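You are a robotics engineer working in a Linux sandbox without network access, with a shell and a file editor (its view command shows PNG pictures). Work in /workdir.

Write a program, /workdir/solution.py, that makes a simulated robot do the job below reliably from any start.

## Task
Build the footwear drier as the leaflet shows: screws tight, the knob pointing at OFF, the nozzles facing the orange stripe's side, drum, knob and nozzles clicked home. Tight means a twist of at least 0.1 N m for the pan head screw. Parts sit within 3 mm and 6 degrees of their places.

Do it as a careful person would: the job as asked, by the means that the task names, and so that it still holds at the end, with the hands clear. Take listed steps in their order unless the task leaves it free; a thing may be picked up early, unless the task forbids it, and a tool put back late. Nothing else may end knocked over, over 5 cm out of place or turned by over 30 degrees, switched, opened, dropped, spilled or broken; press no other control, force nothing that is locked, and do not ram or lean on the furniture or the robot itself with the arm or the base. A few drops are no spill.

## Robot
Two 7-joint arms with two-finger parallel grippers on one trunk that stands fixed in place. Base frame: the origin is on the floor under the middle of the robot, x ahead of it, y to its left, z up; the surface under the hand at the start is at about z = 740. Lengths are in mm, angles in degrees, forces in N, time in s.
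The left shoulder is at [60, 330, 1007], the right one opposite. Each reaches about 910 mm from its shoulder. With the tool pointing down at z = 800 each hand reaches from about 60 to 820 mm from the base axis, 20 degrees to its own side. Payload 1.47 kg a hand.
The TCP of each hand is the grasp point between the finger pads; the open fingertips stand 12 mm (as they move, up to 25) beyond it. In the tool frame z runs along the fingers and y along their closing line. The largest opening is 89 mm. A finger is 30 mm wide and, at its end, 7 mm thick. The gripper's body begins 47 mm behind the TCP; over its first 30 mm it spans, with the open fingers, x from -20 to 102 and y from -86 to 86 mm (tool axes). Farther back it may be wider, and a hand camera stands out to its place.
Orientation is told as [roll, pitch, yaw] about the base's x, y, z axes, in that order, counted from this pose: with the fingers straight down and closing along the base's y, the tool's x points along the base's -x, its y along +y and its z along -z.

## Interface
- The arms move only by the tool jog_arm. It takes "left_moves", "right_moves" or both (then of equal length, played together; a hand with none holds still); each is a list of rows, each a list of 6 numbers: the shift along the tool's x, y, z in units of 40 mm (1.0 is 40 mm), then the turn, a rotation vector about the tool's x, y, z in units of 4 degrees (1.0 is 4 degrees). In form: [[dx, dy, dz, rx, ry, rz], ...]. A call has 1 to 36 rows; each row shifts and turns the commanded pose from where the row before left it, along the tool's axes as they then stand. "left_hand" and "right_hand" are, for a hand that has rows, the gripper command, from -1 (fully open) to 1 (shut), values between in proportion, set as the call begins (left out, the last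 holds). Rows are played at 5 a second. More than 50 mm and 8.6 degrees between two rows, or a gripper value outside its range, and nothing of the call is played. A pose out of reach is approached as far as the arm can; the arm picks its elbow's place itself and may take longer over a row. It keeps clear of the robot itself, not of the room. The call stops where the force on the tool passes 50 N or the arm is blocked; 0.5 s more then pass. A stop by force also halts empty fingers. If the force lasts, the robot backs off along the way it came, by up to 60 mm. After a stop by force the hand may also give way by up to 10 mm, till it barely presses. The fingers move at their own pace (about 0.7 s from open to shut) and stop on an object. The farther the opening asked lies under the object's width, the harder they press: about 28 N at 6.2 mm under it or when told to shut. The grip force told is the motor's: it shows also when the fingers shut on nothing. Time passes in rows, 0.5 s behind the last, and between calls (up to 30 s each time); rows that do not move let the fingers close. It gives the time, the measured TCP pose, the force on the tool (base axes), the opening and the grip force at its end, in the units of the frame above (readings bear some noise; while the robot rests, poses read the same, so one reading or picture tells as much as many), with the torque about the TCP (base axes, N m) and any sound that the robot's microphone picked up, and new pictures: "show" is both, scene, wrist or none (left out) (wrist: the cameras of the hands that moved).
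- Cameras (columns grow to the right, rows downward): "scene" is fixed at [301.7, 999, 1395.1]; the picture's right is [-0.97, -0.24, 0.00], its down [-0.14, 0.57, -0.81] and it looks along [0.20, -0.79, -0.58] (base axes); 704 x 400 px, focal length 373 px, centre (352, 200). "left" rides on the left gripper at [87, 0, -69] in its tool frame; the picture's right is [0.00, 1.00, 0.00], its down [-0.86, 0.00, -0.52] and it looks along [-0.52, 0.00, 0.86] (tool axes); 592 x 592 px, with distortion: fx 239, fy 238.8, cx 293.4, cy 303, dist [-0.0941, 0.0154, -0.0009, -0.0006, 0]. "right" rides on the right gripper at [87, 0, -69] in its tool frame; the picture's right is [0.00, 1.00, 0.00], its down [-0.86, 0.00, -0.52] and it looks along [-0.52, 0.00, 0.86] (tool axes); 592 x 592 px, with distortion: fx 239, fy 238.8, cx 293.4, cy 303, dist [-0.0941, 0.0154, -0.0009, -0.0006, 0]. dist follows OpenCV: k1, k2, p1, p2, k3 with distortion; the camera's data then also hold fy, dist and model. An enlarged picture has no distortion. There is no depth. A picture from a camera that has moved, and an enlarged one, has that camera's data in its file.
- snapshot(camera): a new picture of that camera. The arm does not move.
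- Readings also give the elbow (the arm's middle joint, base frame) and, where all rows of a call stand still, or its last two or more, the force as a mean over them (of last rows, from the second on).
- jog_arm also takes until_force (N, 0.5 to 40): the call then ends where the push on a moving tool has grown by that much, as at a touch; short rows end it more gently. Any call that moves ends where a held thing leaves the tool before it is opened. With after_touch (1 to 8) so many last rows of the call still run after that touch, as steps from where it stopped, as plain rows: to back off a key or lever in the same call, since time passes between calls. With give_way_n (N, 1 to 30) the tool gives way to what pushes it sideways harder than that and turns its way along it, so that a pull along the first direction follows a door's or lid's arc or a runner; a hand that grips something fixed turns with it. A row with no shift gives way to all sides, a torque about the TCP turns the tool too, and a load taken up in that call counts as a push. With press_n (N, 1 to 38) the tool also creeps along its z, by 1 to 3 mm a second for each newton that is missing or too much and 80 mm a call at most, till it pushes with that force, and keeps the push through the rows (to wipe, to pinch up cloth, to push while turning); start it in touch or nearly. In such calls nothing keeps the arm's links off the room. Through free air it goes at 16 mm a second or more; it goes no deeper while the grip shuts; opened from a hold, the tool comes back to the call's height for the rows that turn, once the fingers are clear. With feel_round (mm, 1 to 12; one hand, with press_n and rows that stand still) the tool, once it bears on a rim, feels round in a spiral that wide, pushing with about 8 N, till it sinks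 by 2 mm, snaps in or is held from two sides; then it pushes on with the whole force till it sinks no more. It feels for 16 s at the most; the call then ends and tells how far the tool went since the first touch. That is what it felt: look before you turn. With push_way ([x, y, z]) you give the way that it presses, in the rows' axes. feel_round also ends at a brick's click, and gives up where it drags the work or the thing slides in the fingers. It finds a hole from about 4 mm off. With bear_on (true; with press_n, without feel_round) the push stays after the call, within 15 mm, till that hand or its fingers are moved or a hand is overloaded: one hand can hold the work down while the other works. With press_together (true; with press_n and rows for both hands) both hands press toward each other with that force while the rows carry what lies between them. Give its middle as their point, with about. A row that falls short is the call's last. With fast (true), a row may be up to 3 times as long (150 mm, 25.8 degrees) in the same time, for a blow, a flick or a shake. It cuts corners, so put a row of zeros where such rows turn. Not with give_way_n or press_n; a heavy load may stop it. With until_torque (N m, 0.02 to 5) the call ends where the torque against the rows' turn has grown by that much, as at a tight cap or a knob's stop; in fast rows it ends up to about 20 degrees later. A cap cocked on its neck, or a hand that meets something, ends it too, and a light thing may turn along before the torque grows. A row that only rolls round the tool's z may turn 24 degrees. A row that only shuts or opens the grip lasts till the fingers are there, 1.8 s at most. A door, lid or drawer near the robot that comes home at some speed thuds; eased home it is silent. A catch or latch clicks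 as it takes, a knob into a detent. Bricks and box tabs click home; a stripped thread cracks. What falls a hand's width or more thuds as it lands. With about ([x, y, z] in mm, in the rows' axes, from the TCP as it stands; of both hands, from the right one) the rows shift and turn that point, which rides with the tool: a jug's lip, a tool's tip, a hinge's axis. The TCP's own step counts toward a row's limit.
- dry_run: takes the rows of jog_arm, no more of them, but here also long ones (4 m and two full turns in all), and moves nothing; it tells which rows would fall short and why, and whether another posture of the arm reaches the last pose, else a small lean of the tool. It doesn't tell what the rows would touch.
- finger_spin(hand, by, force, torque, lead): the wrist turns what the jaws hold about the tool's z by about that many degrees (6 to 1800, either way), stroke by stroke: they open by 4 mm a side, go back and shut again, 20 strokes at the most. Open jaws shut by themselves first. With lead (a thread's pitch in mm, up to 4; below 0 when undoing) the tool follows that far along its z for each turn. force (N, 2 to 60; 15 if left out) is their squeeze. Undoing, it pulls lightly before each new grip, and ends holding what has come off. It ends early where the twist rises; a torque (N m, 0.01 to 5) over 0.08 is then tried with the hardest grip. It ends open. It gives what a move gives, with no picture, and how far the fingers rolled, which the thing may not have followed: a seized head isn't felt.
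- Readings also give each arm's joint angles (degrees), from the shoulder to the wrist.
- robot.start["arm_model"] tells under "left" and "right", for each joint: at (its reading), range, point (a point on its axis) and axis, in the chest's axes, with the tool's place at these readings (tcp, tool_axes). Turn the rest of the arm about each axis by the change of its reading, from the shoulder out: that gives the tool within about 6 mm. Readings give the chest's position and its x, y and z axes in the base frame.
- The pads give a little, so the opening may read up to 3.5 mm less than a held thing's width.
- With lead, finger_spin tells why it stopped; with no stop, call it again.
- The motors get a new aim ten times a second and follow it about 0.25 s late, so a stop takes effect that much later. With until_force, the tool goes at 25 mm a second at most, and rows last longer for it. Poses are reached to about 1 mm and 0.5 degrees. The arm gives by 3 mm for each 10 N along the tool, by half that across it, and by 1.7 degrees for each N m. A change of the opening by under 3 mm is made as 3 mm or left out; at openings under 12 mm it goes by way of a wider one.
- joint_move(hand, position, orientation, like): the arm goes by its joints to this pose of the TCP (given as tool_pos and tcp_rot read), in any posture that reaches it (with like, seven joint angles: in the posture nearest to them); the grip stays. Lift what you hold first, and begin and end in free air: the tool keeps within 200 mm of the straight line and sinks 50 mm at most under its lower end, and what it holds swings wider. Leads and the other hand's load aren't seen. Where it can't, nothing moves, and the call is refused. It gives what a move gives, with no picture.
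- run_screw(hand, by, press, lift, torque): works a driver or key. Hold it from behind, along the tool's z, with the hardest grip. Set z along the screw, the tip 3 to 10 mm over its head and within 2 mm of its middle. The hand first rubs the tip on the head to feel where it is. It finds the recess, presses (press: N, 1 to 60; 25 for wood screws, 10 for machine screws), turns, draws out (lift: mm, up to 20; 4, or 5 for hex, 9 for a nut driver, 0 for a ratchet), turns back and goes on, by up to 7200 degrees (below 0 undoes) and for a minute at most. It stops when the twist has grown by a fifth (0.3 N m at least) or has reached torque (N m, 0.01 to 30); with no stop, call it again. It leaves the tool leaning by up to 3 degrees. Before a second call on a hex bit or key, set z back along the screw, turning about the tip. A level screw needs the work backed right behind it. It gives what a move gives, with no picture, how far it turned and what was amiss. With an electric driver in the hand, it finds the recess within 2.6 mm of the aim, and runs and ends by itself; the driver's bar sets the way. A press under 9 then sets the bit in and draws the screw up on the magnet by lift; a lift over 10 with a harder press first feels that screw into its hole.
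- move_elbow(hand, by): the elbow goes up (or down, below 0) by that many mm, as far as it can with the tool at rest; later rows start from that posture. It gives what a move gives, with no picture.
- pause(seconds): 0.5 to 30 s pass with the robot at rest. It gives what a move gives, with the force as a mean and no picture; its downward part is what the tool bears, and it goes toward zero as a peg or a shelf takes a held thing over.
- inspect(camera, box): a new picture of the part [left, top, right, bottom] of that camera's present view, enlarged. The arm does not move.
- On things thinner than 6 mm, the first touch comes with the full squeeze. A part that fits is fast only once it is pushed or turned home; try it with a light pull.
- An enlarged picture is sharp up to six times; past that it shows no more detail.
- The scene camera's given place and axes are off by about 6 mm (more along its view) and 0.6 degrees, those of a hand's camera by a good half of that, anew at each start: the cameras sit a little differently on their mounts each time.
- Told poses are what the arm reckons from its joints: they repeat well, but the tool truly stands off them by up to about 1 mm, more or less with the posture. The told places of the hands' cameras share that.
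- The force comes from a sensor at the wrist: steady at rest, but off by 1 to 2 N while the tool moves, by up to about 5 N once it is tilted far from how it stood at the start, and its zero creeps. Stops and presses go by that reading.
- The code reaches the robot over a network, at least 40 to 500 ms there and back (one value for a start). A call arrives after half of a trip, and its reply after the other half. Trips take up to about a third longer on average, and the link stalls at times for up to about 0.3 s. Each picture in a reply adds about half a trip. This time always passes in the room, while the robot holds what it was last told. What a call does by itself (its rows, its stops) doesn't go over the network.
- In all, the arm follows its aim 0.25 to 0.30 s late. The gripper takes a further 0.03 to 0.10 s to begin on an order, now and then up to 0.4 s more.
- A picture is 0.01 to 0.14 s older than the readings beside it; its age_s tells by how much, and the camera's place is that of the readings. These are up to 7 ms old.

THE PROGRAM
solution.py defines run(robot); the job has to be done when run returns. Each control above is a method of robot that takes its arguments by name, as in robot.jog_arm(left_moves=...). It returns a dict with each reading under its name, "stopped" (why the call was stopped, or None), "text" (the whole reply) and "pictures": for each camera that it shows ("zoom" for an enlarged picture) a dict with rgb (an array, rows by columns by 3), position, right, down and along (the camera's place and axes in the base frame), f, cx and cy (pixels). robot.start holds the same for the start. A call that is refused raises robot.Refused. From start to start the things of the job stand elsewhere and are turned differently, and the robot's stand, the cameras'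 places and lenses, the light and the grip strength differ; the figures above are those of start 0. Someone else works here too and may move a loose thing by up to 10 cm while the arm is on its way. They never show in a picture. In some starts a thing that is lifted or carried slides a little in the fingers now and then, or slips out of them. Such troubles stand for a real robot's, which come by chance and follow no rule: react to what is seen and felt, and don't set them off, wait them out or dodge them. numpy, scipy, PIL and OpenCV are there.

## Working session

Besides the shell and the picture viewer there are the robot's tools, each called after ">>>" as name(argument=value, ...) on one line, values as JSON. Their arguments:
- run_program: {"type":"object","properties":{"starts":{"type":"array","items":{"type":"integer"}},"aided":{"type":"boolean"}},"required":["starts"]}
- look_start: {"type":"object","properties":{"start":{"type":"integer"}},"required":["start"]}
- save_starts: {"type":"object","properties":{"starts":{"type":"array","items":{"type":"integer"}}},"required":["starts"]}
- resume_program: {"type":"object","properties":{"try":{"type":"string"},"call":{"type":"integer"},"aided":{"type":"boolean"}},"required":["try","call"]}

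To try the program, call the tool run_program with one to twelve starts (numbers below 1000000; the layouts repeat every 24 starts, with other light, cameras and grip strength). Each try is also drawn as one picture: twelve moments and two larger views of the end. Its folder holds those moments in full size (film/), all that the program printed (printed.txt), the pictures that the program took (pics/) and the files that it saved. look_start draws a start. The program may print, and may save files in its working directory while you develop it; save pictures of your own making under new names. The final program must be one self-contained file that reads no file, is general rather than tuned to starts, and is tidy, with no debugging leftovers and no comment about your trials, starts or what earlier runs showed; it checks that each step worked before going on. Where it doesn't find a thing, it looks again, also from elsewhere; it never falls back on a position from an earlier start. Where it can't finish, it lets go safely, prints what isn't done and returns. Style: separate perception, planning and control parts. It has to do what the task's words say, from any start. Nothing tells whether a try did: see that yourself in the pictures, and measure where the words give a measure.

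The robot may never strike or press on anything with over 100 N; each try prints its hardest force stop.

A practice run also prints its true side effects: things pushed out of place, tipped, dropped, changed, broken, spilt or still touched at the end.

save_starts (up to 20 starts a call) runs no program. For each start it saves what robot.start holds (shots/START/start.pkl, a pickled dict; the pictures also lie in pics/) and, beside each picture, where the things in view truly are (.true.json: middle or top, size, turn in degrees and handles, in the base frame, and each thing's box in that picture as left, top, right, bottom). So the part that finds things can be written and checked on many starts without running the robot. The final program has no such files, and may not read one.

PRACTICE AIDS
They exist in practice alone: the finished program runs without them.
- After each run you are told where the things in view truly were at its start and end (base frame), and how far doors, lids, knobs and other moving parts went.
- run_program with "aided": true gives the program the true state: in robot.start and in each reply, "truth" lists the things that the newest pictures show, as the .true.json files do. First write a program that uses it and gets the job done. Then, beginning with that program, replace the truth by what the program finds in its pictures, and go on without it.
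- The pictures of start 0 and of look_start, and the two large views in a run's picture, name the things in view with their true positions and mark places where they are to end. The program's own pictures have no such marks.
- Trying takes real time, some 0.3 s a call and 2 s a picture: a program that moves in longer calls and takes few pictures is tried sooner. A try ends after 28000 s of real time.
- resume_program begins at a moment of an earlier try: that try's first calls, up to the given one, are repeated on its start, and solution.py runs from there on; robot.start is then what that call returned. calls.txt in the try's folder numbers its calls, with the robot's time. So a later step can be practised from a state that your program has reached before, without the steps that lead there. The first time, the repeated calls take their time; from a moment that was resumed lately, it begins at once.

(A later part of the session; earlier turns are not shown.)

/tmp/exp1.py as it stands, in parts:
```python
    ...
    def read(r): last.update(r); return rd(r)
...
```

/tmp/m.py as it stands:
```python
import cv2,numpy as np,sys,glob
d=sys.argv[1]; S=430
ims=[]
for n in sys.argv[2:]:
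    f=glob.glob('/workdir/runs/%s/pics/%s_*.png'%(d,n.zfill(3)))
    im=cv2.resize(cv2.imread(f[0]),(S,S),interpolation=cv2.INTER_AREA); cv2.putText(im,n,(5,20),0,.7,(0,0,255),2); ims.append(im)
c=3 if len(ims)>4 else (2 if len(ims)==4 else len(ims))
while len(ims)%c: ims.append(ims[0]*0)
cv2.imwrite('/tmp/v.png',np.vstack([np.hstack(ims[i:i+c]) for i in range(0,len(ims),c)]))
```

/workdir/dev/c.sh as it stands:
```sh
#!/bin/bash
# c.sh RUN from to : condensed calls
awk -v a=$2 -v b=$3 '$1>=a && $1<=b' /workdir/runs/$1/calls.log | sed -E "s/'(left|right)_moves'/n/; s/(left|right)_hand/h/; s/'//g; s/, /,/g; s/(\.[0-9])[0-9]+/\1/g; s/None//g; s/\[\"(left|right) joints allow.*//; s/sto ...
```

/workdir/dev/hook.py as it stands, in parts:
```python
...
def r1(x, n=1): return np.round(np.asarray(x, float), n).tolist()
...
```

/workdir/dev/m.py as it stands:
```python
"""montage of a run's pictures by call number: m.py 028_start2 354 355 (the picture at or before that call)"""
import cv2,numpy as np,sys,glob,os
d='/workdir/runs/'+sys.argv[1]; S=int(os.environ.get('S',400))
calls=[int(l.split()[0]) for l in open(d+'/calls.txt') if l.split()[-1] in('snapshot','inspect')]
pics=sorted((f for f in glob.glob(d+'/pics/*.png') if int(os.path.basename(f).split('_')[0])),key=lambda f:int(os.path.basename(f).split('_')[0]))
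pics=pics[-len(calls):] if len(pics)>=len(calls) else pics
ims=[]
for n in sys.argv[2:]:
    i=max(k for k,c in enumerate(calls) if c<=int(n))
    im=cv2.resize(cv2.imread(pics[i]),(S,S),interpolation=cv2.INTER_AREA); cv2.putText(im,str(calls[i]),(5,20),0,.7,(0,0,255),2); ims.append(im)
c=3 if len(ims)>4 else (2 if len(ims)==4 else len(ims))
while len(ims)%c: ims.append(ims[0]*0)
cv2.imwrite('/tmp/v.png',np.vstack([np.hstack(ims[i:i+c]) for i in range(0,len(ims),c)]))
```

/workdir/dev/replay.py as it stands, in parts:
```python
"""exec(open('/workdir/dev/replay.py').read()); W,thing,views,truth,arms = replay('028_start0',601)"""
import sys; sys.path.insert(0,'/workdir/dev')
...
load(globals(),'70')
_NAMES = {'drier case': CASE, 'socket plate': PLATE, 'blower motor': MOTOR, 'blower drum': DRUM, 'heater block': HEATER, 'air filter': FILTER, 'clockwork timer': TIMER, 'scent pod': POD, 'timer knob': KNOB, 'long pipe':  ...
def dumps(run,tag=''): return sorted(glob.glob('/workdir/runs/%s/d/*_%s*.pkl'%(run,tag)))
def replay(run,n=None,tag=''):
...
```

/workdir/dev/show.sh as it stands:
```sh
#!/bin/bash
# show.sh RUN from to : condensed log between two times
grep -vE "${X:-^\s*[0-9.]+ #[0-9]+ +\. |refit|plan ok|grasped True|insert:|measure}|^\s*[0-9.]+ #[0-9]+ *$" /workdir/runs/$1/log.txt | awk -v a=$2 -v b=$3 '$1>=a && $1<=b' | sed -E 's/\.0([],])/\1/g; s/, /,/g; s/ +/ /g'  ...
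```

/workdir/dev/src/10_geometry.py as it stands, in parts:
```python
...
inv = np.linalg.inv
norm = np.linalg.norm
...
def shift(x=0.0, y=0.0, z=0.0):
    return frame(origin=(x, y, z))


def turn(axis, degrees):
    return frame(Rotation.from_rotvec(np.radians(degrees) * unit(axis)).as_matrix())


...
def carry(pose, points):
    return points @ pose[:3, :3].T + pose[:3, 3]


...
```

```bash
cd /workdir; dev/c.sh 032_start17 456 467; grep -n -A4 "def release_opening\|def pick_opening" dev/src/*.py; python3 - <<'E'
exec(open('/workdir/dev/replay.py').read())
for run,n,tag in (('032_start17',459,'held'),('032_start17',468,'measure'),('032_start0',441,'held'),('032_start0',450,'measure'),('032_start13',478,'held'),('032_start13',487,'measure'),('032_start18',436,'held'),('032_start18',445,'measure'),('032_start16',450,'held'),('032_start16',456,'held')):
    W,t,v,truth,arms=replay(run,n,tag)
    pl=[x for x in truth if x['name']=='socket plate'][0]
    s=min([x for x in truth if 'screw' in x['name']],key=lambda x:norm(x['centre']-t.centre))
    P=shift(*pl['centre'])@turn(Z,pl['yaw'])@shift(z=-15)
    print(run,n,'in plate',r1(carry(inv(P),np.array(s['centre']))),{k:s[k] for k in s if k not in('name','centre','box','size')})
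E
python3 dev/m.py 032_start17 459 468 472
```

```text
456 843.0 l {n: 2,until_force: 12} [562.4,198.1,853.4] [-0.1,-22.7,155.6] [-0.8,0.3,-0.4] 10.4  
457 844.2 pause l {seconds: 0.5} [562.4,198.1,853.3] [-0.1,-22.6,155.6] [-0.7,0.3,-0.4] 10.4  []
460 845.9 l {n: 1} [562.8,197.2,846.6] [-0.5,-22.3,155.8] [-0.8,0.1,-0.5] 10.4  
461 847.7 l {n: 6,until_force: 3} [563.5,197.5,834.3] [-0.9,-22.0,155.9] [-0.9,0.2,-0.4] 10.4  
462 851.2 l {n: 14,until_force: 2} [563.4,197.2,826.4] [-0.9,-21.9,155.9] [-0.6,0.2,-0.2] 10.4  
463 852.6 l {n: 3,h: 0.5} [563.3,197.2,826.6] [-0.9,-21.9,155.9] [-0.8,0.7,0.4] 19.5  
464 853.7 l {n: 2} [563.0,197.3,836.7] [-0.9,-21.9,155.9] [-0.7,0.4,-0.7] 19.5  
465 854.9 l {n: 3} [562.6,197.5,896.4] [-0.8,-21.9,155.9] [-0.8,0.5,-0.7] 19.5  
466 856.1 pause l {seconds: 0.5} [562.8,197.7,896.3] [-0.9,-22.0,155.9] [-0.7,0.3,-0.4] 19.5  []
dev/src/50_planning.py:169:def pick_opening(width):
dev/src/50_planning.py-170-    return round(min(width + np.clip(0.4 * width, 8, 14), 88))
dev/src/50_planning.py-171-
dev/src/50_planning.py-172-
dev/src/50_planning.py:173:def release_opening(width):
dev/src/50_planning.py-174-    return round(max(width + 8, 14))
dev/src/50_planning.py-175-
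dev/src/50_planning.py-176-
dev/src/50_planning.py-177-Move = collections.namedtuple("Move", "cost arm thing start grip width goal final", defaults=[False])
032_start17 459 in plate [-96.7, -3.6, 37.0] {'yaw': 160.0, 'tilt': 3, 'foot_top_z': [818.0, 839.0]}
032_start17 468 in plate [-99.8, -4.3, 9.0] {'yaw': -146.0, 'tilt': 67, 'foot_top_z': [791.0, 812.0]}
032_start0 441 in plate [97.0, -2.1, 37.0] {'yaw': 78.0, 'tilt': 2, 'foot_top_z': [819.0, 839.0]}
032_start0 450 in plate [98.2, 0.9, 8.0] {'yaw': 74.0, 'tilt': 24, 'foot_top_z': [788.0, 813.0]}
032_start13 478 in plate [-95.0, -1.0, 37.0] {'yaw': -14.0, 'tilt': 4, 'foot_top_z': [819.0, 839.0]}
032_start13 487 in plate [-95.0, 1.0, 6.0] {'yaw': -77.0, 'tilt': 15, 'foot_top_z': [786.0, 810.0]}
032_start18 436 in plate [-97.5, -0.9, 36.0] {'yaw': 96.0, 'tilt': 2, 'foot_top_z': [818.0, 839.0]}
032_start18 445 in plate [-95.9, 0.6, 6.0] {'yaw': 110.0, 'tilt': 0, 'foot_top_z': [788.0, 808.0]}
032_start16 450 in plate [95.1, -0.2, 37.0] {'yaw': -116.0, 'tilt': 6, 'foot_top_z': [819.0, 840.0]}
032_start16 456 in plate [98.8, 1.6, 42.0] {'yaw': -89.0, 'tilt': 33, 'foot_top_z': [823.0, 846.0]}
```

View /tmp/v.png

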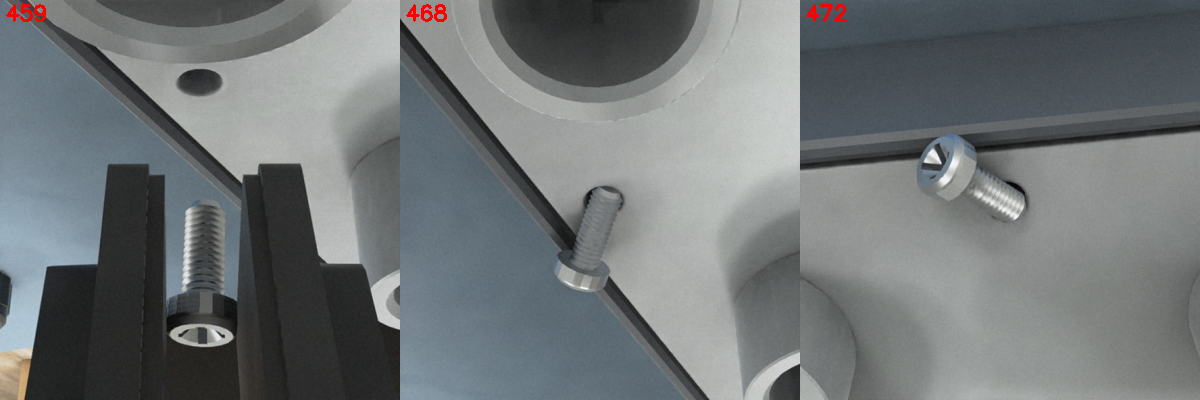

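```bash
cd /workdir; sed -n 200,376p dev/src/35_search.py; ls runs/032_start16/d | grep locate | awk -F_ '$1>488' | head -4;  ls runs/032_start0/d | grep locate | awk -F_ '$1>665' | head -4; ls runs/032_start17/d | grep locate | awk -F_ '$1>482' | head -4
```

```text
        if blending > 0.2:
            support += blending * (1.2 * (support - 0.48) - 1.5 * max(0, 0.22 - self._own_edges(pose[None], 2)[0]))
        return 0.35 * colour + 0.65 * support

    def fields(self):
        return [EdgeField(view, self.known) for view in self.labelled]

    def _own_edges(self, poses, level, detail=60):
        """How well the edges that no known thing accounts for fit each of these poses, which are turned much alike."""
        scores = []
        for field in self.fields:
            if field.view.frames(carry(poses[0], self.kind.heart), -40) or len(poses) > 1:
                points, ways = self.kind.shape.outline(carry(inv(poses[0]), field.view.eye))
                some = np.linspace(0, len(points) - 1, detail).astype(int)
                scores.append(field.score(poses, points[some], ways[some], level))
        return np.mean(scores or [np.zeros(len(poses))], axis=0)

    def _spots(self, region, step):
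        spots = box(np.arange(250, 940 + self.kind.shape.radius, step), np.arange(-600, 1000, step), (TABLE,))
        return spots[region(spots)]

    def guesses(self, region):
        """Poses within the region that its colours speak for, and how far (mm) they may be off."""
        step = max(2.5, self.kind.shape.radius / 6)
        poses = self._resting(self._spots(region, step))
        if not len(poses):
            return [], 0
        poses, scores = self._climb(self._distinct(poses, self.score(poses, 50), 20), step)
        possible = region(carry_all(poses, self.kind.heart[None])[:, 0]) & [self._fits_in(pose) for pose in poses]
        slack, most = (0.4, 14) if self.kind is SCREW else (0.2, 6)
        keep = possible & (scores > scores.max(where=possible, initial=0) - slack)
        return self._distinct(poses[keep], scores[keep], most), max(1.5, step / 4)

    def best(self, region):
        """The likeliest pose within the region (a test of points on the table) and its merit."""
        poses, slip = self.guesses(region)
        results = [self.refine(pose, slip) for pose in poses]
        return max(results + [(np.eye(4), 0.0)], key=lambda result: result[1] - 0.04 * (result[0][2, 2] < 0.9))


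class EdgeField:
    """The edges in a view that no known thing accounts for, as complex numbers with twice their normals' angles."""

    BLURS = (5.0, 3.0, 1.5)

    def __init__(self, view, known=()):
        self.view = view
        image = cv2.GaussianBlur(view.rgb.astype(np.float32), (0, 0), 0.8)
        squares = ((cv2.Sobel(image, -1, 1, 0) + 1j * cv2.Sobel(image, -1, 0, 1)) ** 2).sum(2)
        drawn = np.zeros(squares.shape, np.uint8)
        for body in known:
            points = carry(body.pose, body.shape.outline(carry(inv(body.pose), view.eye))[0])
            columns, rows = np.rint(view.project(points[view.sees(points, known)])).astype(int).T
            drawn[rows, columns] = 1
        field = squares / (np.abs(squares) + 40 ** 2) * ~(explained(view, ()) | grown(drawn, 2))
        self.levels = [((cv2.GaussianBlur(field.real, (0, 0), blur) + 1j * cv2.GaussianBlur(field.imag, (0, 0), blur))
                        * np.hypot(blur, 1.2) / 1.6).astype(np.complex64) for blur in self.BLURS]

    def score(self, poses, points, ways, level):
        """From -1 to 1: how well each pose lays the points, whose edges run the given ways, on edges."""
        if len(poses) > 2000:
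            return np.concatenate([self.score(half, points, ways, level) for half in np.array_split(poses, 2)])
        points, ends = (carry_all(np.float32(poses), np.float32(cloud)) for cloud in (points, points + ways))
        return -self.view.sample_along(self.levels[level], points, ends).real.mean(1)


def ascend(rate, pose, pivot, spread, trials):
    """Improves a pose by random changes of ever smaller size. Poses are rated at a level of blur."""
    for level, size in ((0, 1), (0, 0.7), (0, 0.5), (1, 0.4), (1, 0.3), (1, 0.2), (2, 0.15), (2, 0.1)):
        poses = varied(pose, carry(pose, pivot), GUESSES[:trials] * spread * size)
        scores = rate(poses, level)
        pose = poses[scores.argmax()]
    return pose, scores.max()


@functools.cache
def orientations(kind):
    """Poses with the heart at the origin that cover all the ways in which a thing may be turned."""
    round_ = len(kind.spins) >= len(ROUND)
    step = np.clip(np.degrees(8 / kind.shape.radius), 7, 18) if round_ else 18
    heights = np.arange(1 - 1e-3, 0 if kind in PIPES else -1, -np.radians(step) ** 2 / (2 * np.pi))
    axes = [np.sqrt(1 - z * z) * bearing(137.508 * index) + z * Z for index, z in enumerate(heights)]
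    spins = [0] if round_ else np.arange(0, 360 / len(kind.spins) - 1, 45 if kind is KNOB else 22.5)
    return np.array([swing(Z, axis) @ turn(Z, spin) @ shift(*-kind.heart) for axis in axes for spin in spins])


class FallenSearch(Search):
    """Looks for a thing that may lean on the known ones in any way, by its colours and by its edges."""

    BUDGET = 600_000                            # poses that are tried

    def __init__(self, kind, views, known):
        super().__init__(kind, views, known)
        self.ground = Relief([thing for thing in known if thing.kind is not NOZZLE or thing.base is None])
        shape = kind.shape
        self.core = np.float32(shape.centre + (shape.skin - shape.centre) * (1 - 6 / np.ptp(shape.corners, axis=0)))

    def _hovering(self, poses, detail):
        """How far each pose stands above what is under it."""
        return self.ground.room(carry_all(np.float32(poses), self.core[:detail]), Relief.CLOSE)[0] - 2.4

    def _rate(self, poses, level):
        astray = np.clip(0.03 * (np.abs(self._hovering(poses, 200)) - 2.5), 0, 0.25)
        return self.score(poses, 60) + self._own_edges(poses, level) - astray

    def guesses(self, region):
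        turns, radius = orientations(self.kind), self.kind.shape.radius
        step = np.clip(radius / 6, 3, 6)
        spots = self._spots(region, step)
        spots[:, 2] -= self.ground.room(spots[:, None], Relief.CLOSE)[0]
        worth = np.max([self._mean(self.skin, (spots + share * radius * Z)[:, None]) for share in (0.15, 0.4, 0.7, 1)], axis=0)
        spots = spots[np.argsort(-worth)[:min(self.BUDGET // len(turns), (worth > 0.1).sum())]]
        if not len(spots):
            return [], 0
        poses, scores = [], []
        for turned in turns:
            trials = moved(turned, spots)
            trials[:, 2, 3] -= self._hovering(trials, 50)
            rates = self.score(trials, 20) + self._own_edges(trials, 0, 20)
            best = np.argsort(-rates)[:12]
            poses.append(trials[best])
            scores.append(rates[best])
        spread = np.repeat((step, np.clip(np.degrees(step / radius), 5, 14)), 3)
        climbed = [ascend(self._rate, pose, self.kind.heart, spread, 80)
                   for pose in self._distinct(np.vstack(poses), np.concatenate(scores), 30)]
        climbed = [(pose, score) for pose, score in climbed if self._fits_in(pose) and self._is_borne(pose, 7)]
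        return self._distinct(*map(np.array, zip(*climbed)), 8) if climbed else [], 1.5

    def _is_borne(self, pose, slack):
        """Whether the thing's heart lies between the points at which it touches, and one of these is on a known thing."""
        skin = carry(pose, self.kind.shape.skin[:600])
        leaning = np.max([np.full(len(skin), -np.inf)] + [thing.depth_of(skin) for thing in self.known], axis=0) > -slack
        touching = skin[leaning | (skin[:, 2] < TABLE + slack)] - carry(pose, self.kind.heart)
        reach = (touching @ lathe((1, 0), sides=16).T).max(0, initial=-np.inf)
        return reach.min() > -slack and (leaning.any() or self.kind.is_at_rest(pose, 2 * slack))

    def refine(self, pose, slip):
        """As a rule a thing rests level on a floor; where it does not, it must be borne and its merit counts for less."""
        pose, merit = super().refine(pose, slip)
        level = self.kind.levelled(pose)
        floors = [TABLE] + [thing.pose[2, 3] + deck for thing in self.known for deck in thing.kind.decks]
        drop = min(carry(level, self.kind.shape.corners)[:, 2].min() - np.array(floors), key=abs)
        results = [(pose, (merit - 0.06) * self._is_borne(pose, 5))]
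        if gap(pose, level)[1] < 20 and abs(drop) < 6:
            results.append(super().refine(shift(z=-drop) @ level, 2.0))
        return max(results, key=lambda result: result[1])


def chase(shape, views, former, tilting):
    """Likely poses of a large thing that has been pushed by up to 12 cm, and perhaps tilted, from its upper rims."""
    rims = np.random.default_rng(0).permutation(shape.edges[shape.creases & (np.abs(shape.edges[:, 5]) < 0.1)])
    rims = rims[~Body(shape, np.eye(4)).hides(1e4 * Z, rims[:, :3])]
    fields = [EdgeField(view) for view in views]

    def rate(poses, level, detail=200):
        return sum(field.score(poses, rims[:detail, :3], rims[:detail, 3:6], level) for field in fields)

    steps = box(np.arange(-120, 121, 8), np.arange(-120, 121, 8), (0, 14)[:1 + tilting])
    turned = np.array([about(carry(former, shape.centre), turn(Z, yaw)) @ former for yaw in range(-48, 49, 4)])
    poses = shifted(turned, steps[norm(steps[:, :2], axis=1) < 125])
    scores = rate(poses, 0, 100)
    for _ in range(8):
        pose = poses[scores.argmax()]
        scores[np.abs((poses - pose)[:, :2] / (0.12, 0.12, 1, 14)).max((1, 2)) < 1] = -np.inf
        yield ascend(rate, pose, shape.centre, (8, 8, 9 * tilting, 6 * tilting, 6 * tilting, 4), 300)[0]


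def table_outline(views):
    """The corners of the table top, seen from above."""
    xs, ys = np.arange(150, 1400, 6), np.arange(-800, 1300, 6)
    points = box(xs, ys, (TABLE,))
    bare = sum(view.sample(is_one_of(view.labels, ["table", "shade"]), points) for view in views) > 0
    bare = cv2.morphologyEx(bare.reshape(len(xs), -1).astype(np.uint8), cv2.MORPH_OPEN, np.ones((9, 9), np.uint8))
    _, parts, sizes, _ = cv2.connectedComponentsWithStats(bare)
    large = 1 + np.flatnonzero(sizes[1:, 4] > 0.1 * sizes[1:, 4].max())
    return cv2.boxPoints(cv2.minAreaRect(points[np.isin(parts.ravel(), large), :2].astype(np.float32)))
0492_locate.pkl
0497_locate.pkl
0502_locate.pkl
0506_locate.pkl
0703_locate.pkl
0707_locate.pkl
0718_locate.pkl
0723_locate.pkl
0488_locate.pkl
0493_locate.pkl
0509_locate.pkl
0515_locate.pkl
```

```bash
cd /workdir; sed -n '/^def fit(/,/^def fit_mount/p' dev/src/30_fit.py; sed -n 1,75p dev/src/30_fit.py
```

```text
def fit(body, views, leeway, others=(), axes=np.eye(3), pivot=None, blur=0.3, riders=(), fewest=12):
    """Moves the body so that its edges, and those of its riders, lie on the edges in the pictures.

    The leeway tells how far it may be off in shift and turn, along the given axes through the pivot; the blur,
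    how truly the shape is drawn (mm). Returns the new pose and its support: the share of the edge points that
    the pictures bear out, or zero if too few are in view.
    """
    pivot = body.centre if pivot is None else pivot
    leeway = np.asarray(leeway, float)
    basis = np.kron(np.eye(2), axes) * leeway
    stray = max(*leeway[:3], np.radians(leeway[3:].max()) * body.shape.radius)
    state, pose = np.zeros(6), body.pose
    for reach, widths in ((max(2.5 * stray, 2.0), np.geomspace(max(stray / 3, 0.6), 0.6, 3)), (2.0, (0.5, 0.4, 0.3))):
        probes = probe_all(body, riders, pose, views, others, reach)
        count = sum(len(probe.points) for probe in probes)
        if count < fewest:
            return body.pose, 0.0
        slopes = [probe.slopes(pose, pivot + basis[:3] @ state) @ basis for probe in probes]
        if pose is body.pose:
            scores = sum(probe.scores(GUESSES @ slope.T, widths[0]) for probe, slope in zip(probes, slopes))
            state = GUESSES[np.argmax(scores / count - 0.004 * (GUESSES ** 2).sum(1))].copy()
        slopes = np.vstack(slopes)
        for width in np.repeat(widths, 3):
            pose = about(pivot, pose_of(basis @ state)) @ body.pose
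            misses, trust = np.hstack([probe.match(pose, width) for probe in probes])
            weighted = slopes.T * trust * min(1.0, 25 / count) / blur ** 2
            state += np.linalg.solve(weighted @ slopes + np.eye(6), weighted @ misses - state)
        pose = about(pivot, pose_of(basis @ state)) @ body.pose
    return pose, float(np.hstack([probe.match(pose, body.shape.tolerance)[1] for probe in probes]).mean())


def fit_mount(views, mount, opening):
# ======================================================================================================
# PERCEPTION
# ======================================================================================================

class View:
    """A picture with its camera's pose, and the bodies (the hand) that screen parts of it."""

    def __init__(self, picture, pose, screens=()):
        self.rgb = np.ascontiguousarray(picture["rgb"], np.uint8)
        self.pose, self.screens = pose, list(screens)
        self.focal = float(picture["f"]), float(picture.get("fy", picture["f"]))
        self.middle = float(picture["cx"]), float(picture["cy"])
        self.lens = [float(term) for term in picture.get("dist", ())]
        self.size = self.rgb.shape[1::-1]
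        self.labels = None

    @property
    def eye(self):
        return self.pose[:3, 3]

    def depth(self, points):
        return (points - self.eye) @ self.pose[:3, 2]

    def _image_of(self, points, precision):
        """Columns, rows and depths of points."""
        back = inv(self.pose).astype(precision)
        x, y, depth = back[:3, :3] @ points.reshape(-1, 3).astype(precision, copy=False).T + back[:3, 3:]
        scale = 1 / np.maximum(depth, 1e-3)
        x, y = np.clip(x * scale, -4, 4), np.clip(y * scale, -4, 4)
        if any(self.lens):
            k1, k2, p1, p2, k3 = self.lens
            r2 = x * x + y * y
            radial = 1 + r2 * (k1 + r2 * (k2 + r2 * k3)) + 2 * p2 * x + 2 * p1 * y
            x, y = x * radial + p2 * r2, y * radial + p1 * r2
        return x * self.focal[0] + self.middle[0], y * self.focal[1] + self.middle[1], depth

    def _within(self, columns, rows, depths, border):
        return ((columns > border) & (columns < self.size[0] - 1 - border) & (depths > 20)
                & (rows > border) & (rows < self.size[1] - 1 - border))

    def project(self, points):
        return np.stack(self._image_of(points, float)[:2], -1).reshape(points.shape[:-1] + (2,))

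    def frames(self, points, border=3):
        return self._within(*self._image_of(points, np.float32), border).reshape(points.shape[:-1])

    def _values(self, image, columns, rows, depths):
        inside = self._within(columns, rows, depths, 0)
        index = ((rows + 0.5).astype(np.int32) * self.size[0] + (columns + 0.5).astype(np.int32)) * inside
        values = image.reshape((-1,) + image.shape[2:])[index]
        values[~inside] = 0
        return values

    def sample(self, image, points):
        """The image's values where the points show; zero outside the picture."""
        return self._values(image, *self._image_of(points, np.float32)).reshape(points.shape[:-1] + image.shape[2:])

    def sample_along(self, field, points, ends):
        """The same for a complex image, each value turned back by twice the angle of the line from its point to its end."""
        start, end = self._image_of(points, np.float32), self._image_of(ends, np.float32)
        across, down = end[0] - start[0], end[1] - start[1]
        values = self._values(field, *start) * (across - 1j * down) ** 2 / (across * across + down * down + 1e-6)
        return values.reshape(points.shape[:-1])

    def sees(self, points, bodies=()):
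        """Which points lie in the picture and are hidden neither by the bodies nor by the hands."""
        seen = self.frames(points)
        for body in (*self.screens, *bodies):
            if seen.any():
                seen[seen] = ~body.hides(self.eye, points[seen])
        return seen


class EdgeProbe:
    """The picture's contrast across each visible edge point of a body, within reach (mm) of that point."""
```

```bash
cd /workdir; python3 dev/m.py 032_start16 491 492 496 497 502 506; cp /tmp/v.png /tmp/v1.png; grep "locate screw" runs/032_start16/log.txt | awk '$1>940' | head -5 | cut -c1-140; grep -n -A22 "^def plan_view" dev/src/50_planning.py
```

```text
 948.7 #492   locate screw 0.51 at [490.0, 205.0, 812.0] d[-73.1, 39.9, 11.7, 43.1, 9.8, 0.0] ERR[-90.6, 46.5, 8.3] tilt 44/79 [3s]
 960.4 #497   locate screw 0.48 at [407.0, 164.0, 744.0] d[-84.2, -43.9, -66.2, 13.2, -76.8, -0.1] ERR[-174.7, 2.5, -58.0] tilt 79/79 [4s]
 974.5 #502   locate screw 0.48 at [407.0, 164.0, 744.0] d[0.0, 0.0, 0.0, 0.0, 0.0, 0.0] ERR[-174.7, 2.5, -58.0] tilt 79/79 [3s]
 981.7 #506   locate screw 0.35 at [407.0, 164.0, 744.0] d[0.0, 0.0, 0.0, 0.0, 0.0, 0.0] ERR[-174.7, 2.5, -58.0] tilt 79/79 
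 990.4 #510   locate screw 0.39 at [407.0, 164.0, 744.0] d[0.0, 0.0, 0.0, 0.0, 0.0, 0.0] ERR[-174.7, 2.5, -58.0] tilt 79/79 
429:def plan_view(arms, world, thing, earlier=()):
430-    """The arm and the pose from which its camera sees a thing well, and otherwise than from the earlier eyes."""
431-    others, skin = world.besides(thing), carry(thing.pose, thing.shape.skin[:40])
432-    relief, points = Relief(world.besides() + [thing]), hand_cloud(88)[0][::3]
433-    turns = np.array([pointing_down((0, 0, 0), yaw, lean) for yaw in range(0, 360, 30) for lean in (0, 15, 30, 45)])
434-    options = []
435-    for arm, extra in itertools.product(arms, (0, 60, 140)):
436-        cameras = turns @ arm.mount
437-        distance = 150 + thing.shape.radius + extra
438-        eyes = thing.heart - distance * unit(cameras[:, :3, 2] - 0.1 * cameras[:, :3, 1])
439-        tools = moved(turns, eyes - cameras[:, :3, 3])
440-        cost = Posture(arm.shoulder, tools).cost() + extra / 100 + 0.5 * arm.parked
441-        cost[relief.room(carry_all(tools, points), Relief.WIDE)[0] < 0] = np.inf
442-        for eye in earlier:
443-            cost += 2 * np.exp(-norm(eyes - eye, axis=1) / 60)
444-        options += [(cost[index], arm, tools[index], eyes[index]) for index in np.flatnonzero(np.isfinite(cost))]
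445-    options = sorted(options, key=lambda option: option[0])[:40]
446-    hidden = [np.any([body.hides(eye, skin) for body in others], axis=0).mean() for *_, eye in options]
447-    if not options:
448-        return None, None
449-    return options[np.argmin([option[0] + 5 * share for option, share in zip(options, hidden)])][1:3]
```

View /tmp/v.png

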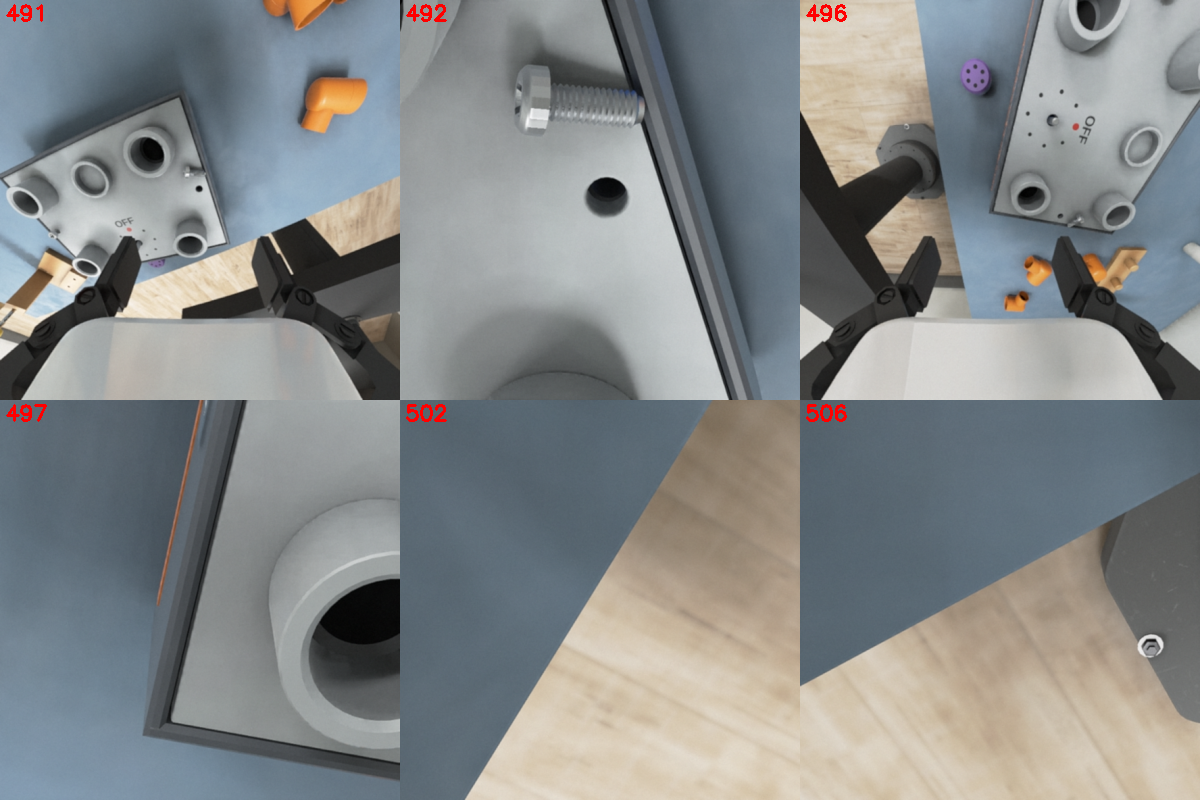

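```bash
cd /workdir; X="^\s*[0-9.]+ #[0-9]+ +\. |refit|plan ok|grasped True|insert:|measure|plan NONE" N=16 dev/show.sh 032_start18 835 1000; echo; X="^\s*[0-9.]+ #[0-9]+ +\. |refit|plan ok|grasped True|insert:|measure|plan NONE" N=12 dev/show.sh 032_start17 880 1050; cat dev/src/50_planning.py | sed -n 105,428p
```

```text
 835.2 #416 GRASP screw l c6.9 w11 lean 56/22 tw -135/55 [563,651,768]->[581,284,828] FINAL
 844.3 #420 locate screw 0.62 at [574,640,745] d[2.3,3.7,-0,3.9,-0,-0] ERR[0.5,2.5,0.5] tilt 79/79 
 844.3 #420 grasped False o 19.6 
 844.3 #420 GRASP screw l c7.1 w11 lean 56/22 tw -133/55 [567,656,768]->[581,284,828] FINAL
 849.6 #424 locate screw 0.66 at [575,639,744] d[0.1,-0.4,-0.5,-1.1,0.9,-0] ERR[0.7,2.1,-0.1] tilt 80/79 
 873.2 #436 held screw [0.77,0.83] d[0.3,-0,-0.6,0.6,-1.1,0] ERR[0.1,-0.1,1.4] tilt 1/2 
 885.0 #445 STEP 11 install screw cpu 134 rss 350
 885.0 #445 EXAMINE screw [422,542,756]
 899.8 #450 locate screw 0.63 at [423,541,756] d[0.1,-0.5,-0.1,-0.8,-0,0] ERR[-1,1.7,-0.6] tilt 79/79 
 899.8 #450 TROUBLE no way is found to bring the screw to its seat
 899.8 #450 CHECK case
 909.3 #457 EXAMINE screw [423,541,756]
 923.2 #462 locate screw 0.65 at [422,542,756] d[-0.1,0.6,-0,0.6,-0,-0] ERR[-1.1,2.3,-0.6] tilt 79/79 
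 923.2 #462 TROUBLE no way is found to bring the screw to its seat
 923.2 #462 CHECK case
 932.9 #469 EXAMINE screw [422,542,756]

 897.4 #488 locate screw 0.58 at [342,515,758] d[2.2,2.3,-0,-0,0,0] ERR[0.9,4.3,4.1] tilt 179/79 
 911.1 #493 locate screw 0.56 at [340,515,757] d[-1.5,0.2,-0.1,0,-0,0] ERR[-0.6,4.5,4] tilt 179/79 
 911.1 #493 TROUBLE no way is found to bring the screw to its seat
 911.1 #493 CHECK case
 926.8 #502 EXAMINE screw [340,515,757]
 945.0 #509 locate screw 0.53 at [342,516,757] d[2.1,0.3,-0,0,-0,-0] ERR[1.5,4.8,4] tilt 179/79 
 959.4 #515 locate screw 0.51 at [343,518,757] d[0.1,2.7,-0.1,0,-0,0] ERR[1.6,7.5,4] tilt 179/79 [3s]
 959.4 #515 TROUBLE no way is found to bring the screw to its seat
 959.4 #515 CHECK case
 972.5 #520 STRAY pan head screw is [341,511,756] tilt 79 yaw 74.0 believed [343,518,760] loose
 979.1 #527 EXAMINE screw [343,518,757]
 995.5 #533 locate screw 0.65 at [340,509,757] d[-2.2,-7.3,-3.6,4.1,-100.7,0.1] ERR[-0.6,0.2,0.3] tilt 79/79 
    change = end[:3, :3] @ start[:3, :3].T
    yaw = np.degrees(np.arctan2(change[1, 0] - change[0, 1], change[0, 0] + change[1, 1]))
    tilt = Rotation.from_matrix(turn(Z, -yaw)[:3, :3] @ change).as_rotvec()
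    yaw -= np.copysign(360, yaw) * long_way
    count = max(gap(start, end)[0] / 22, (abs(yaw) + np.degrees(norm(tilt))) / 5, 20 * bulge, 1)
    share = np.linspace(0, 1, int(np.ceil(count)) + 1)[:, None]
    axes = (Rotation.from_rotvec(share * np.radians(yaw) * Z) * Rotation.from_rotvec(share * tilt)).as_matrix() @ start[:3, :3]
    places = start[:3, 3] + share * (end - start)[:3, 3]
    pull, outward = bulge * np.sin(np.pi * share), (places - shoulder) * (1, 1, 0)
    poses = np.tile(np.eye(4), (len(share), 1, 1))
    poses[:, :3, :3] = Rotation.from_rotvec(pull * np.cross(axes[:, :, 2], -Z)).as_matrix() @ axes
    poses[:, :3, 3] = places + pull * (450 * unit(outward) - outward)
    return poses


def route(shoulder, relief, start, end, points, twist=None):
    """Poses that take the points (of hand and load) from straight above start to straight above end, or None."""
    for margin, bulge in itertools.product((Relief.WIDE, Relief.NARROW), (0, 0.4, 0.8)):
        for long_way in (False, True):
            poses = curve(shoulder, start, end, long_way, bulge)
            lifts = np.maximum(-relief.room(carry_all(poses, points), margin)[0],
                               -relief.room(Posture(shoulder, poses).links(), Relief.FOREARM)[0]).clip(0)
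            steps = np.abs(np.subtract.outer(np.arange(len(poses)), np.arange(len(poses))))
            poses[:, 2, 3] += (lifts - 25 * np.maximum(steps - 1, 0)).max(1)
            posture = Posture(shoulder, poses)
            twists = np.unwrap(posture.twist, period=360)
            twists += 0 if twist is None else 360 * np.round((twist - twists[0]) / 360)
            strain = np.isinf(posture.strain(lenient=1)) | (np.abs(twists) > max(163, abs(twists[0]) + 1))
            if not strain[2:].any() and not strain[-1] and posture.stretch.max() < 646:
                return poses
    return None


def load_points(kind, grip):
    """Points on a held part, in the tool's frame."""
    return carry(inv(grip), kind.shape.skin[:400])


class Grips:
    """Ways to hold a thing: tool poses in its own frame, with their widths and costs."""

    PADS = [(0, 22, 0), (0, 13, 0.1), (0, 6.5, 0.4), (0, 4, 0.8), (9, 6, 0.9), (-9, 6, 0.9), (11.5, 2.7, 1.6),
            (-11.5, 2.7, 1.6)]                  # where a pad touches: off its middle, back from its tip; and the cost

    def __init__(self, poses, widths, costs):
        self.poses, self.widths, self.costs = np.array(poses), np.array(widths), np.array(costs)

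    @classmethod
    @functools.cache
    def of(cls, kind):
        """All the grips at its pinches with which the open hand keeps clear of the thing itself."""
        skin, grips = kind.shape.skin[:max(100, len(kind.shape.skin) // 8)], []
        for point, line, width, cost in kind.pinches:
            down = unit(np.cross(line, np.cross(-Z if abs(line[2]) < 0.99 else X, line)))
            pinch = frame(np.c_[np.cross(line, down), line, down], point)
            for (side, back, pad_cost), angle in itertools.product(cls.PADS, np.arange(0, 360, 11.25)):
                grip = pinch @ turn(Y, angle) @ shift(-side, 0, back - fingertip(width))
                points = carry(inv(grip), skin)
                near = points[points[:, 2] < fingertip(width) + 5]
                if (hand_shape(pick_opening(width)).distance(near) > np.where(near[:, 2] < -30, 5, 0.5)).all():
                    grips += [(grip @ turn(Z, flip), width, cost + pad_cost) for flip in (0, 180)]
        return cls(*zip(*grips))


def pick_opening(width):
    return round(min(width + np.clip(0.4 * width, 8, 14), 88))


def release_opening(width):
    return round(max(width + 8, 14))


Move = collections.namedtuple("Move", "cost arm thing start grip width goal final", defaults=[False])
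Move.__doc__ = "An arm takes a thing by a grip from its pose at the start to a goal, which is final if it is its seat."


class Planner:
    """Chooses how to move one thing. It shuns the tool poses at which something has gone wrong."""

    RELAY = 1.5                                 # the cost of setting a thing down on the way

    def __init__(self, world, thing, arms, shunned=(), grips=None, ignored=()):
        self.world, self.thing, self.arms, self.shunned = world, thing, arms, shunned
        self.kind, self.around = thing.kind, Relief(world.besides(thing, *ignored))
        if thing.base in arms:
            self.grips = Grips([inv(thing.local)], [thing.base.opening], [0])
            self.starts, self.picks = thing.pose[None], {thing.base: np.zeros((1, 1))}
        else:
            sunk = -self.around.room(thing.corners()[None], 0)[0][0]
            self.grips = grips or Grips.of(self.kind)
            self.starts = shift(z=sunk if 0 < sunk < 1.5 else 0) @ thing.pose @ self.kind.spins
            self.picks = {arm: self.rate(arm, self.starts, HOVER, picking=True) + self.grips.costs for arm in arms}

    def rate(self, arm, poses, rise, picking=False, wanted=True):
        """The cost of each wanted grip at each pose of the thing, if the hand comes down by rise."""
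        grips, relief, ups = self.grips, self.around, poses[:, 2, :3]
        slant, sink = ups @ grips.poses[:, :3, 1].T, -ups @ grips.poses[:, :3, 2].T
        steepest = 0.2 if self.kind.is_at_rest(poses[0]) else 0.4
        which, grip = np.nonzero((np.abs(slant) < steepest) & (sink > 0.42) & wanted)
        tools = poses[which] @ grips.poses[grip]
        low = Posture(arm.shoulder, tools)
        cost = np.maximum(low.cost(), Posture(arm.shoulder, moved(tools, rise * Z)).cost())
        cost += 3.5 * (1 - sink[which, grip]) + 20 * slant[which, grip] ** 2 + 3 * np.maximum(-tools[:, 2, 0], 0)
        cost[relief.room(low.links(), Relief.FOREARM)[0] < 0] = np.inf
        for pose in self.shunned:
            cost += 1.5 * (norm((tools - pose)[:, :3] / (0.6, 0.6, 0.6, 60), axis=(1, 2)) < 1)
        for width in np.unique(grips.widths):
            some = np.flatnonzero((grips.widths[grip] == width) & np.isfinite(cost))
            opening = pick_opening(width) if picking else release_opening(width)
            cost[some] += lowering_cost(relief, tools[some], hand_cloud(opening, round(width)))
        costs = np.full(slant.shape, np.inf)
        costs[which, grip] = cost
        return costs

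    def can_pick(self, arm):
        """Which of the grips the arm can take where the thing is now."""
        return np.isfinite(self.picks[arm]).any(0)

    def can_pick_any(self, arm):
        return self.can_pick(arm).any()

    def _move(self, arm, goals, places, rise):
        """The cheapest move to one of the goals for which there is a route."""
        picks, grips = self.picks[arm], self.grips
        totals = picks.min(0) + places.min(0)
        for index in np.argsort(totals)[:4]:
            if np.isfinite(totals[index]):
                start, goal = self.starts[picks[:, index].argmin()], goals[places[:, index].argmin()]
                grip, width = grips.poses[index], grips.widths[index]
                points = np.vstack([hand_cloud(round(width))[0][::3], load_points(self.kind, grip)])
                if route(arm.shoulder, self.around, start @ grip, shift(z=rise) @ goal @ grip, points) is not None:
                    return Move(totals[index], arm, self.thing, start, grip, width, goal)
        return None

    def _spots(self, arms, keep_out=()):
        """Free places on the table that these arms reach, and their costs; the best come first."""
        relief = Relief([*self.world.besides(self.thing), *keep_out]) if keep_out else self.around
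        points, room = free_ground(relief, self.world)
        span = norm(self.kind.shape.corners - self.kind.heart, axis=1).max()
        room = room - (span / 2 if self.kind in PIPES else span)
        distances = np.array([norm((points - arm.shoulder)[:, :2], axis=1) for arm in arms])
        cost = (2.5 * excess(-room, -110, -8) + norm(points - self.thing.heart, axis=1) / 1500
                + (excess(distances, 620, 780) + excess(-distances, -420, -300)).sum(0))
        while np.isfinite(cost.min()):
            spot = points[cost.argmin()]
            yield spot, cost.min()
            cost[norm(points - spot, axis=1) < 80] = np.inf

    def _stands(self, arm, spot, wanted, picking=False):
        """The poses in which the thing can stand at a spot, and for each of them the cost of each wanted grip."""
        stands = shift(*spot) @ np.vstack(self.kind.stands)
        costs = self.rate(arm, (stands[:, None] @ self.kind.spins).reshape(-1, 4, 4), HOVER, picking, wanted)
        return stands, costs.reshape(len(stands), len(self.kind.spins), -1)

    def _set_down(self, arm, spot, sequels):
        """The move that stands the thing at a spot so that it and its sequel (a cost for each stand) are cheapest."""
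        stands, places = self._stands(arm, spot, self.can_pick(arm))
        totals = (places.min(1) + self.picks[arm].min(0)).min(1) + sequels
        for index in np.argsort(totals)[:3]:
            move = np.isfinite(totals[index]) and self._move(arm, stands[index] @ self.kind.spins, places[index], HOVER)
            if move:
                return move._replace(cost=totals[index])
        return None

    def _sequels(self, arm, spot, seats):
        """For each stand at a spot, the cost of going on to the seat: at once, or after standing the thing upright."""
        ends = seats + self.grips.costs
        upright = np.vstack(self.kind.stands)[:, 2, 2] > 0.99
        righting = np.full(len(ends), np.inf)
        if upright.any() and not upright.all():
            righting = self._stands(arm, spot, True)[1][upright].min((0, 1)) + self.grips.costs + 2 * self.RELAY
        picks = self._stands(arm, spot, np.isfinite(np.minimum(ends, righting)), picking=True)[1].min(1)
        return self.RELAY + np.minimum((picks + ends).min(1), np.where(upright, np.inf, (picks + righting).min(1)))

    def aside(self, keep_out=()):
        """A move to any free place, upright if that can be."""
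        tilts = 1 - np.vstack(self.kind.stands)[:, 2, 2]
        return cheapest(self._set_down(arm, spot, cost + 2 * tilts) for arm in filter(self.can_pick_any, self.picks)
                        for spot, cost in itertools.islice(self._spots([arm], keep_out), 4))

    def anyhow(self):
        """A move that lowers the held thing onto a free place, turned just as it is."""
        arm, thing = self.thing.base, self.thing
        lowest = min(thing.corners()[:, 2].min(), carry(arm.pose, hand_cloud(round(arm.opening))[0])[:, 2].min())
        for spot, cost in self._spots([arm]):
            goal = shift(*(spot - (*thing.heart[:2], lowest))) @ thing.pose
            return Move(cost, arm, thing, thing.pose, inv(thing.local), arm.opening, goal)
        return None

    def direct(self, home, rise):
        """The move that takes the thing home with one grip."""
        homes = home @ self.kind.spins
        best = cheapest(self._move(arm, homes, self.rate(arm, homes, rise, wanted=self.can_pick(arm)), rise)
                        for arm in self.picks)
        return best and best._replace(final=True)

    def toward(self, home, rise):
        """The move that takes the thing home, or the first of the moves that do so by way of the table."""
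        best = self.direct(home, rise)
        if best and best.cost < 4.5:
            return best
        seats = {arm: self.rate(arm, home @ self.kind.spins, rise) for arm in self.arms}
        pairs = [(first, second, self._spots({first, second})) for first in filter(self.can_pick_any, self.picks)
                 for second in self.arms if np.isfinite(seats[second]).any()]
        for tried in range(20):
            for first, second, spots in pairs:
                for spot, cost in itertools.islice(spots, 1):
                    sequels = cost + self._sequels(second, spot, seats[second].min(0))
                    if np.isfinite(sequels).any():
                        best = cheapest([best, self._set_down(first, spot, sequels)])
            if best and tried >= 3:
                break
        return best


def cheapest(moves):
    return min(filter(None, moves), key=lambda move: move.cost, default=None)


def plan_clearing(world, thing, arms, shunned, home, rise):
    """A move that takes away one of the loose things which keep this one from being brought home."""
    near = sorted((other for other in world.loose() if other is not thing),
                  key=lambda other: min(norm((other.heart - place)[:2]) for place in (thing.heart, home[:3, 3]))
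                  - other.heart[2])
    for count in range(1, min(len(near), 8) + 1):
        wanted = Planner(world, thing, arms, shunned, ignored=near[:count]).toward(home, rise)
        if wanted:
            hands = [Body(hand_shape(88), pose @ wanted.grip) for pose in (wanted.start, wanted.goal)]
            moves = (Planner(world, other, arms, shunned).aside(hands) for other in reversed(near[:count]))
            return next(filter(None, moves), None)
    return None


Stroke = collections.namedtuple("Stroke", "cost arm thing start end")
Stroke.__doc__ = "An arm moves a thing with its shut fingertips, which go from the start to the end."


def plan_stroke(world, thing, arms, shunned):
    """A stroke that brings a thing, which no grip fits, to more open ground: a push from behind, or a drag from above."""
    around, everything = Relief(world.besides(thing)), Relief(world.besides())
    skin, (points, margins) = thing.skin()[:300], hand_cloud(0)
    strokes, lengths = [], np.arange(10, 61, 10)
    for angle in range(0, 360, 20):
        way = bearing(angle)
        slid = skin + lengths[:, None, None] * way
        free = np.cumprod((around.room(slid, 0)[0] > -3) & (world.inset(slid).min(1) > 30)) > 0
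        if not free.any():
            continue
        crowded = np.mean(around.room(slid[free][:, :, None], Relief.WIDE)[0] < -20, axis=1) - lengths[free] / 200
        backs = np.arange(0, thing.shape.radius + 20, 5)
        tools = np.array([pointing_down(thing.heart - back * way, angle + yaw) for back in backs for yaw in (0, 90, 180, 270)])
        tools = moved(tools, (1 - everything.room(carry_all(tools, points), margins)[0])[:, None] * Z)
        grasp = skin[:, 2].max() - tools[:, 2, 3] + fingertip(0)
        behind = np.repeat(backs, 4)
        ends = moved(tools, np.outer(lengths[free][crowded.argmin()] + 10 * (behind > 0), way))
        costs = np.where(behind == 0, 1.5 + excess(-grasp, 3, 6), excess(-grasp, -12, -3) + behind / 100) + 3 * crowded.min()
        for share in (0.3, 0.6, 1):
            costs += lowering_cost(around, moved(tools + share * (ends - tools), 2 * Z), hand_cloud(0))
        for pose in shunned:
            costs += norm((tools - pose)[:, :3] / (0.6, 0.6, 0.6, 30), axis=(1, 2)) < 1
        for arm in arms:
            posture = Posture(arm.shoulder, tools)
            total = np.where(around.room(posture.links(), Relief.FOREARM)[0] > 0, costs + posture.cost(), np.inf)
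            if np.isfinite(total.min()):
                strokes.append(Stroke(total.min(), arm, thing, tools[total.argmin()], ends[total.argmin()]))
    return cheapest(strokes)


def case_place(world, shoulder):
    """Where the case should stand so that an upright tool reaches all of it, and the things that are in the way."""
    case = world.one(CASE)
    steps = box(np.arange(-300, 61, 15), np.arange(-210, 301, 15), np.arange(-90, 91, 15))
    shares = np.linspace(0, 1, 7)
    turns = {yaw: np.array([about(case.pose[:3, 3], turn(Z, yaw * share)) @ case.pose for share in shares])
             for yaw in np.unique(steps[:, 2])}
    paths = moved(np.array([turns[yaw] for yaw in steps[:, 2]]), shares[:, None] * (steps * (1, 1, 0))[:, None])
    work = carry_all(paths[:, -1], np.array([(*place, 0) for place in SOCKETS + SCREW_HOLES]))
    reach = norm((work - shoulder)[..., :2], axis=2)
    cost = (1.5 * excess(reach.max(1), 560, 622) + excess(-reach.min(1), -380, -320) + norm(steps[:, :2], axis=1) / 150
            + np.abs(steps[:, 2]) / 25 + 1.5 * steps.any(1)
            + excess(-world.inset(carry_all(paths[:, -1], slab((220, 170, 0)))).min(1), -25, -4))
    paths, cost = paths[np.isfinite(cost)], cost[np.isfinite(cost)]
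    in_the_way = {}
    for thing in world.besides(case):
        points = carry(thing.pose, np.vstack([thing.shape.skin[:60], thing.shape.corners[::1 + len(thing.shape.corners) // 40]]))
        if thing.kind is EASEL:
            points = carry(thing.pose, box((0,), np.arange(-212, 213, 10), (0,)))
        local = np.abs(carry_all(inv(paths).reshape(-1, 4, 4).astype(np.float32), points.astype(np.float32))[..., :2])
        room = np.maximum(local[..., 0] - 110, local[..., 1] - 85).min(1).reshape(len(paths), -1)
        if thing in world.loose():
            in_the_way[thing] = (room.min(1) < np.clip(room[:, 0] - 1, 3, 12)) | (room[:, -1] < np.minimum(room[:, 0] - 1, 25))
            cost += in_the_way[thing] * (5 if thing.kind is PLATE else 1.5)
        else:
            cost[room.min(1) < np.minimum(room[:, 0] - 1, 20)] = np.inf
        if thing.kind is DRIVER:
            cost += 3 * excess(-room[:, -1], -120, -30)
    if not np.isfinite(cost).any():
        return case.pose[None], []
    return paths[cost.argmin()], [thing for thing, hit in in_the_way.items() if hit[cost.argmin()]]


def plan_drag(world, arm, path, shunned):
    """The grip on the case's wall with which to draw it along the path."""
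    planner = Planner(world, world.one(CASE), [arm], shunned)
    grips = planner.grips
    pulls = carry(path[0], grips.poses[:, :3, 3]) - path[0][:3, 3]
    lever = np.abs(np.cross(pulls, unit((path[-1] - path[0])[:3, 3]))[:, 2])
    totals = (planner.picks[arm][0] + planner.rate(arm, path[1:], HOVER, picking=True).max(0)
              + lever / 60 + excess(grips.poses[:, 2, 2], -1, -0.9))
    best = totals.argmin()
    if np.isfinite(totals[best]):
        return Move(totals[best], arm, planner.thing, path[0], grips.poses[best], grips.widths[best], path[-1])
    return None


def plan_press(arms, relief, point):
    """The arm and the upright pose with which shut fingertips press on a point."""
    tools = np.array([pointing_down(point + fingertip(0) * Z, yaw) for yaw in range(0, 360, 15)])
    costs = np.array([Posture(arm.shoulder, moved(tools, 25 * Z)).cost() for arm in arms])
    costs += lowering_cost(relief, moved(tools, 10 * Z), hand_cloud(0))
    arm, tool = np.unravel_index(costs.argmin(), costs.shape)
    return (arms[arm], tools[tool]) if np.isfinite(costs.min()) else (None, None)
```

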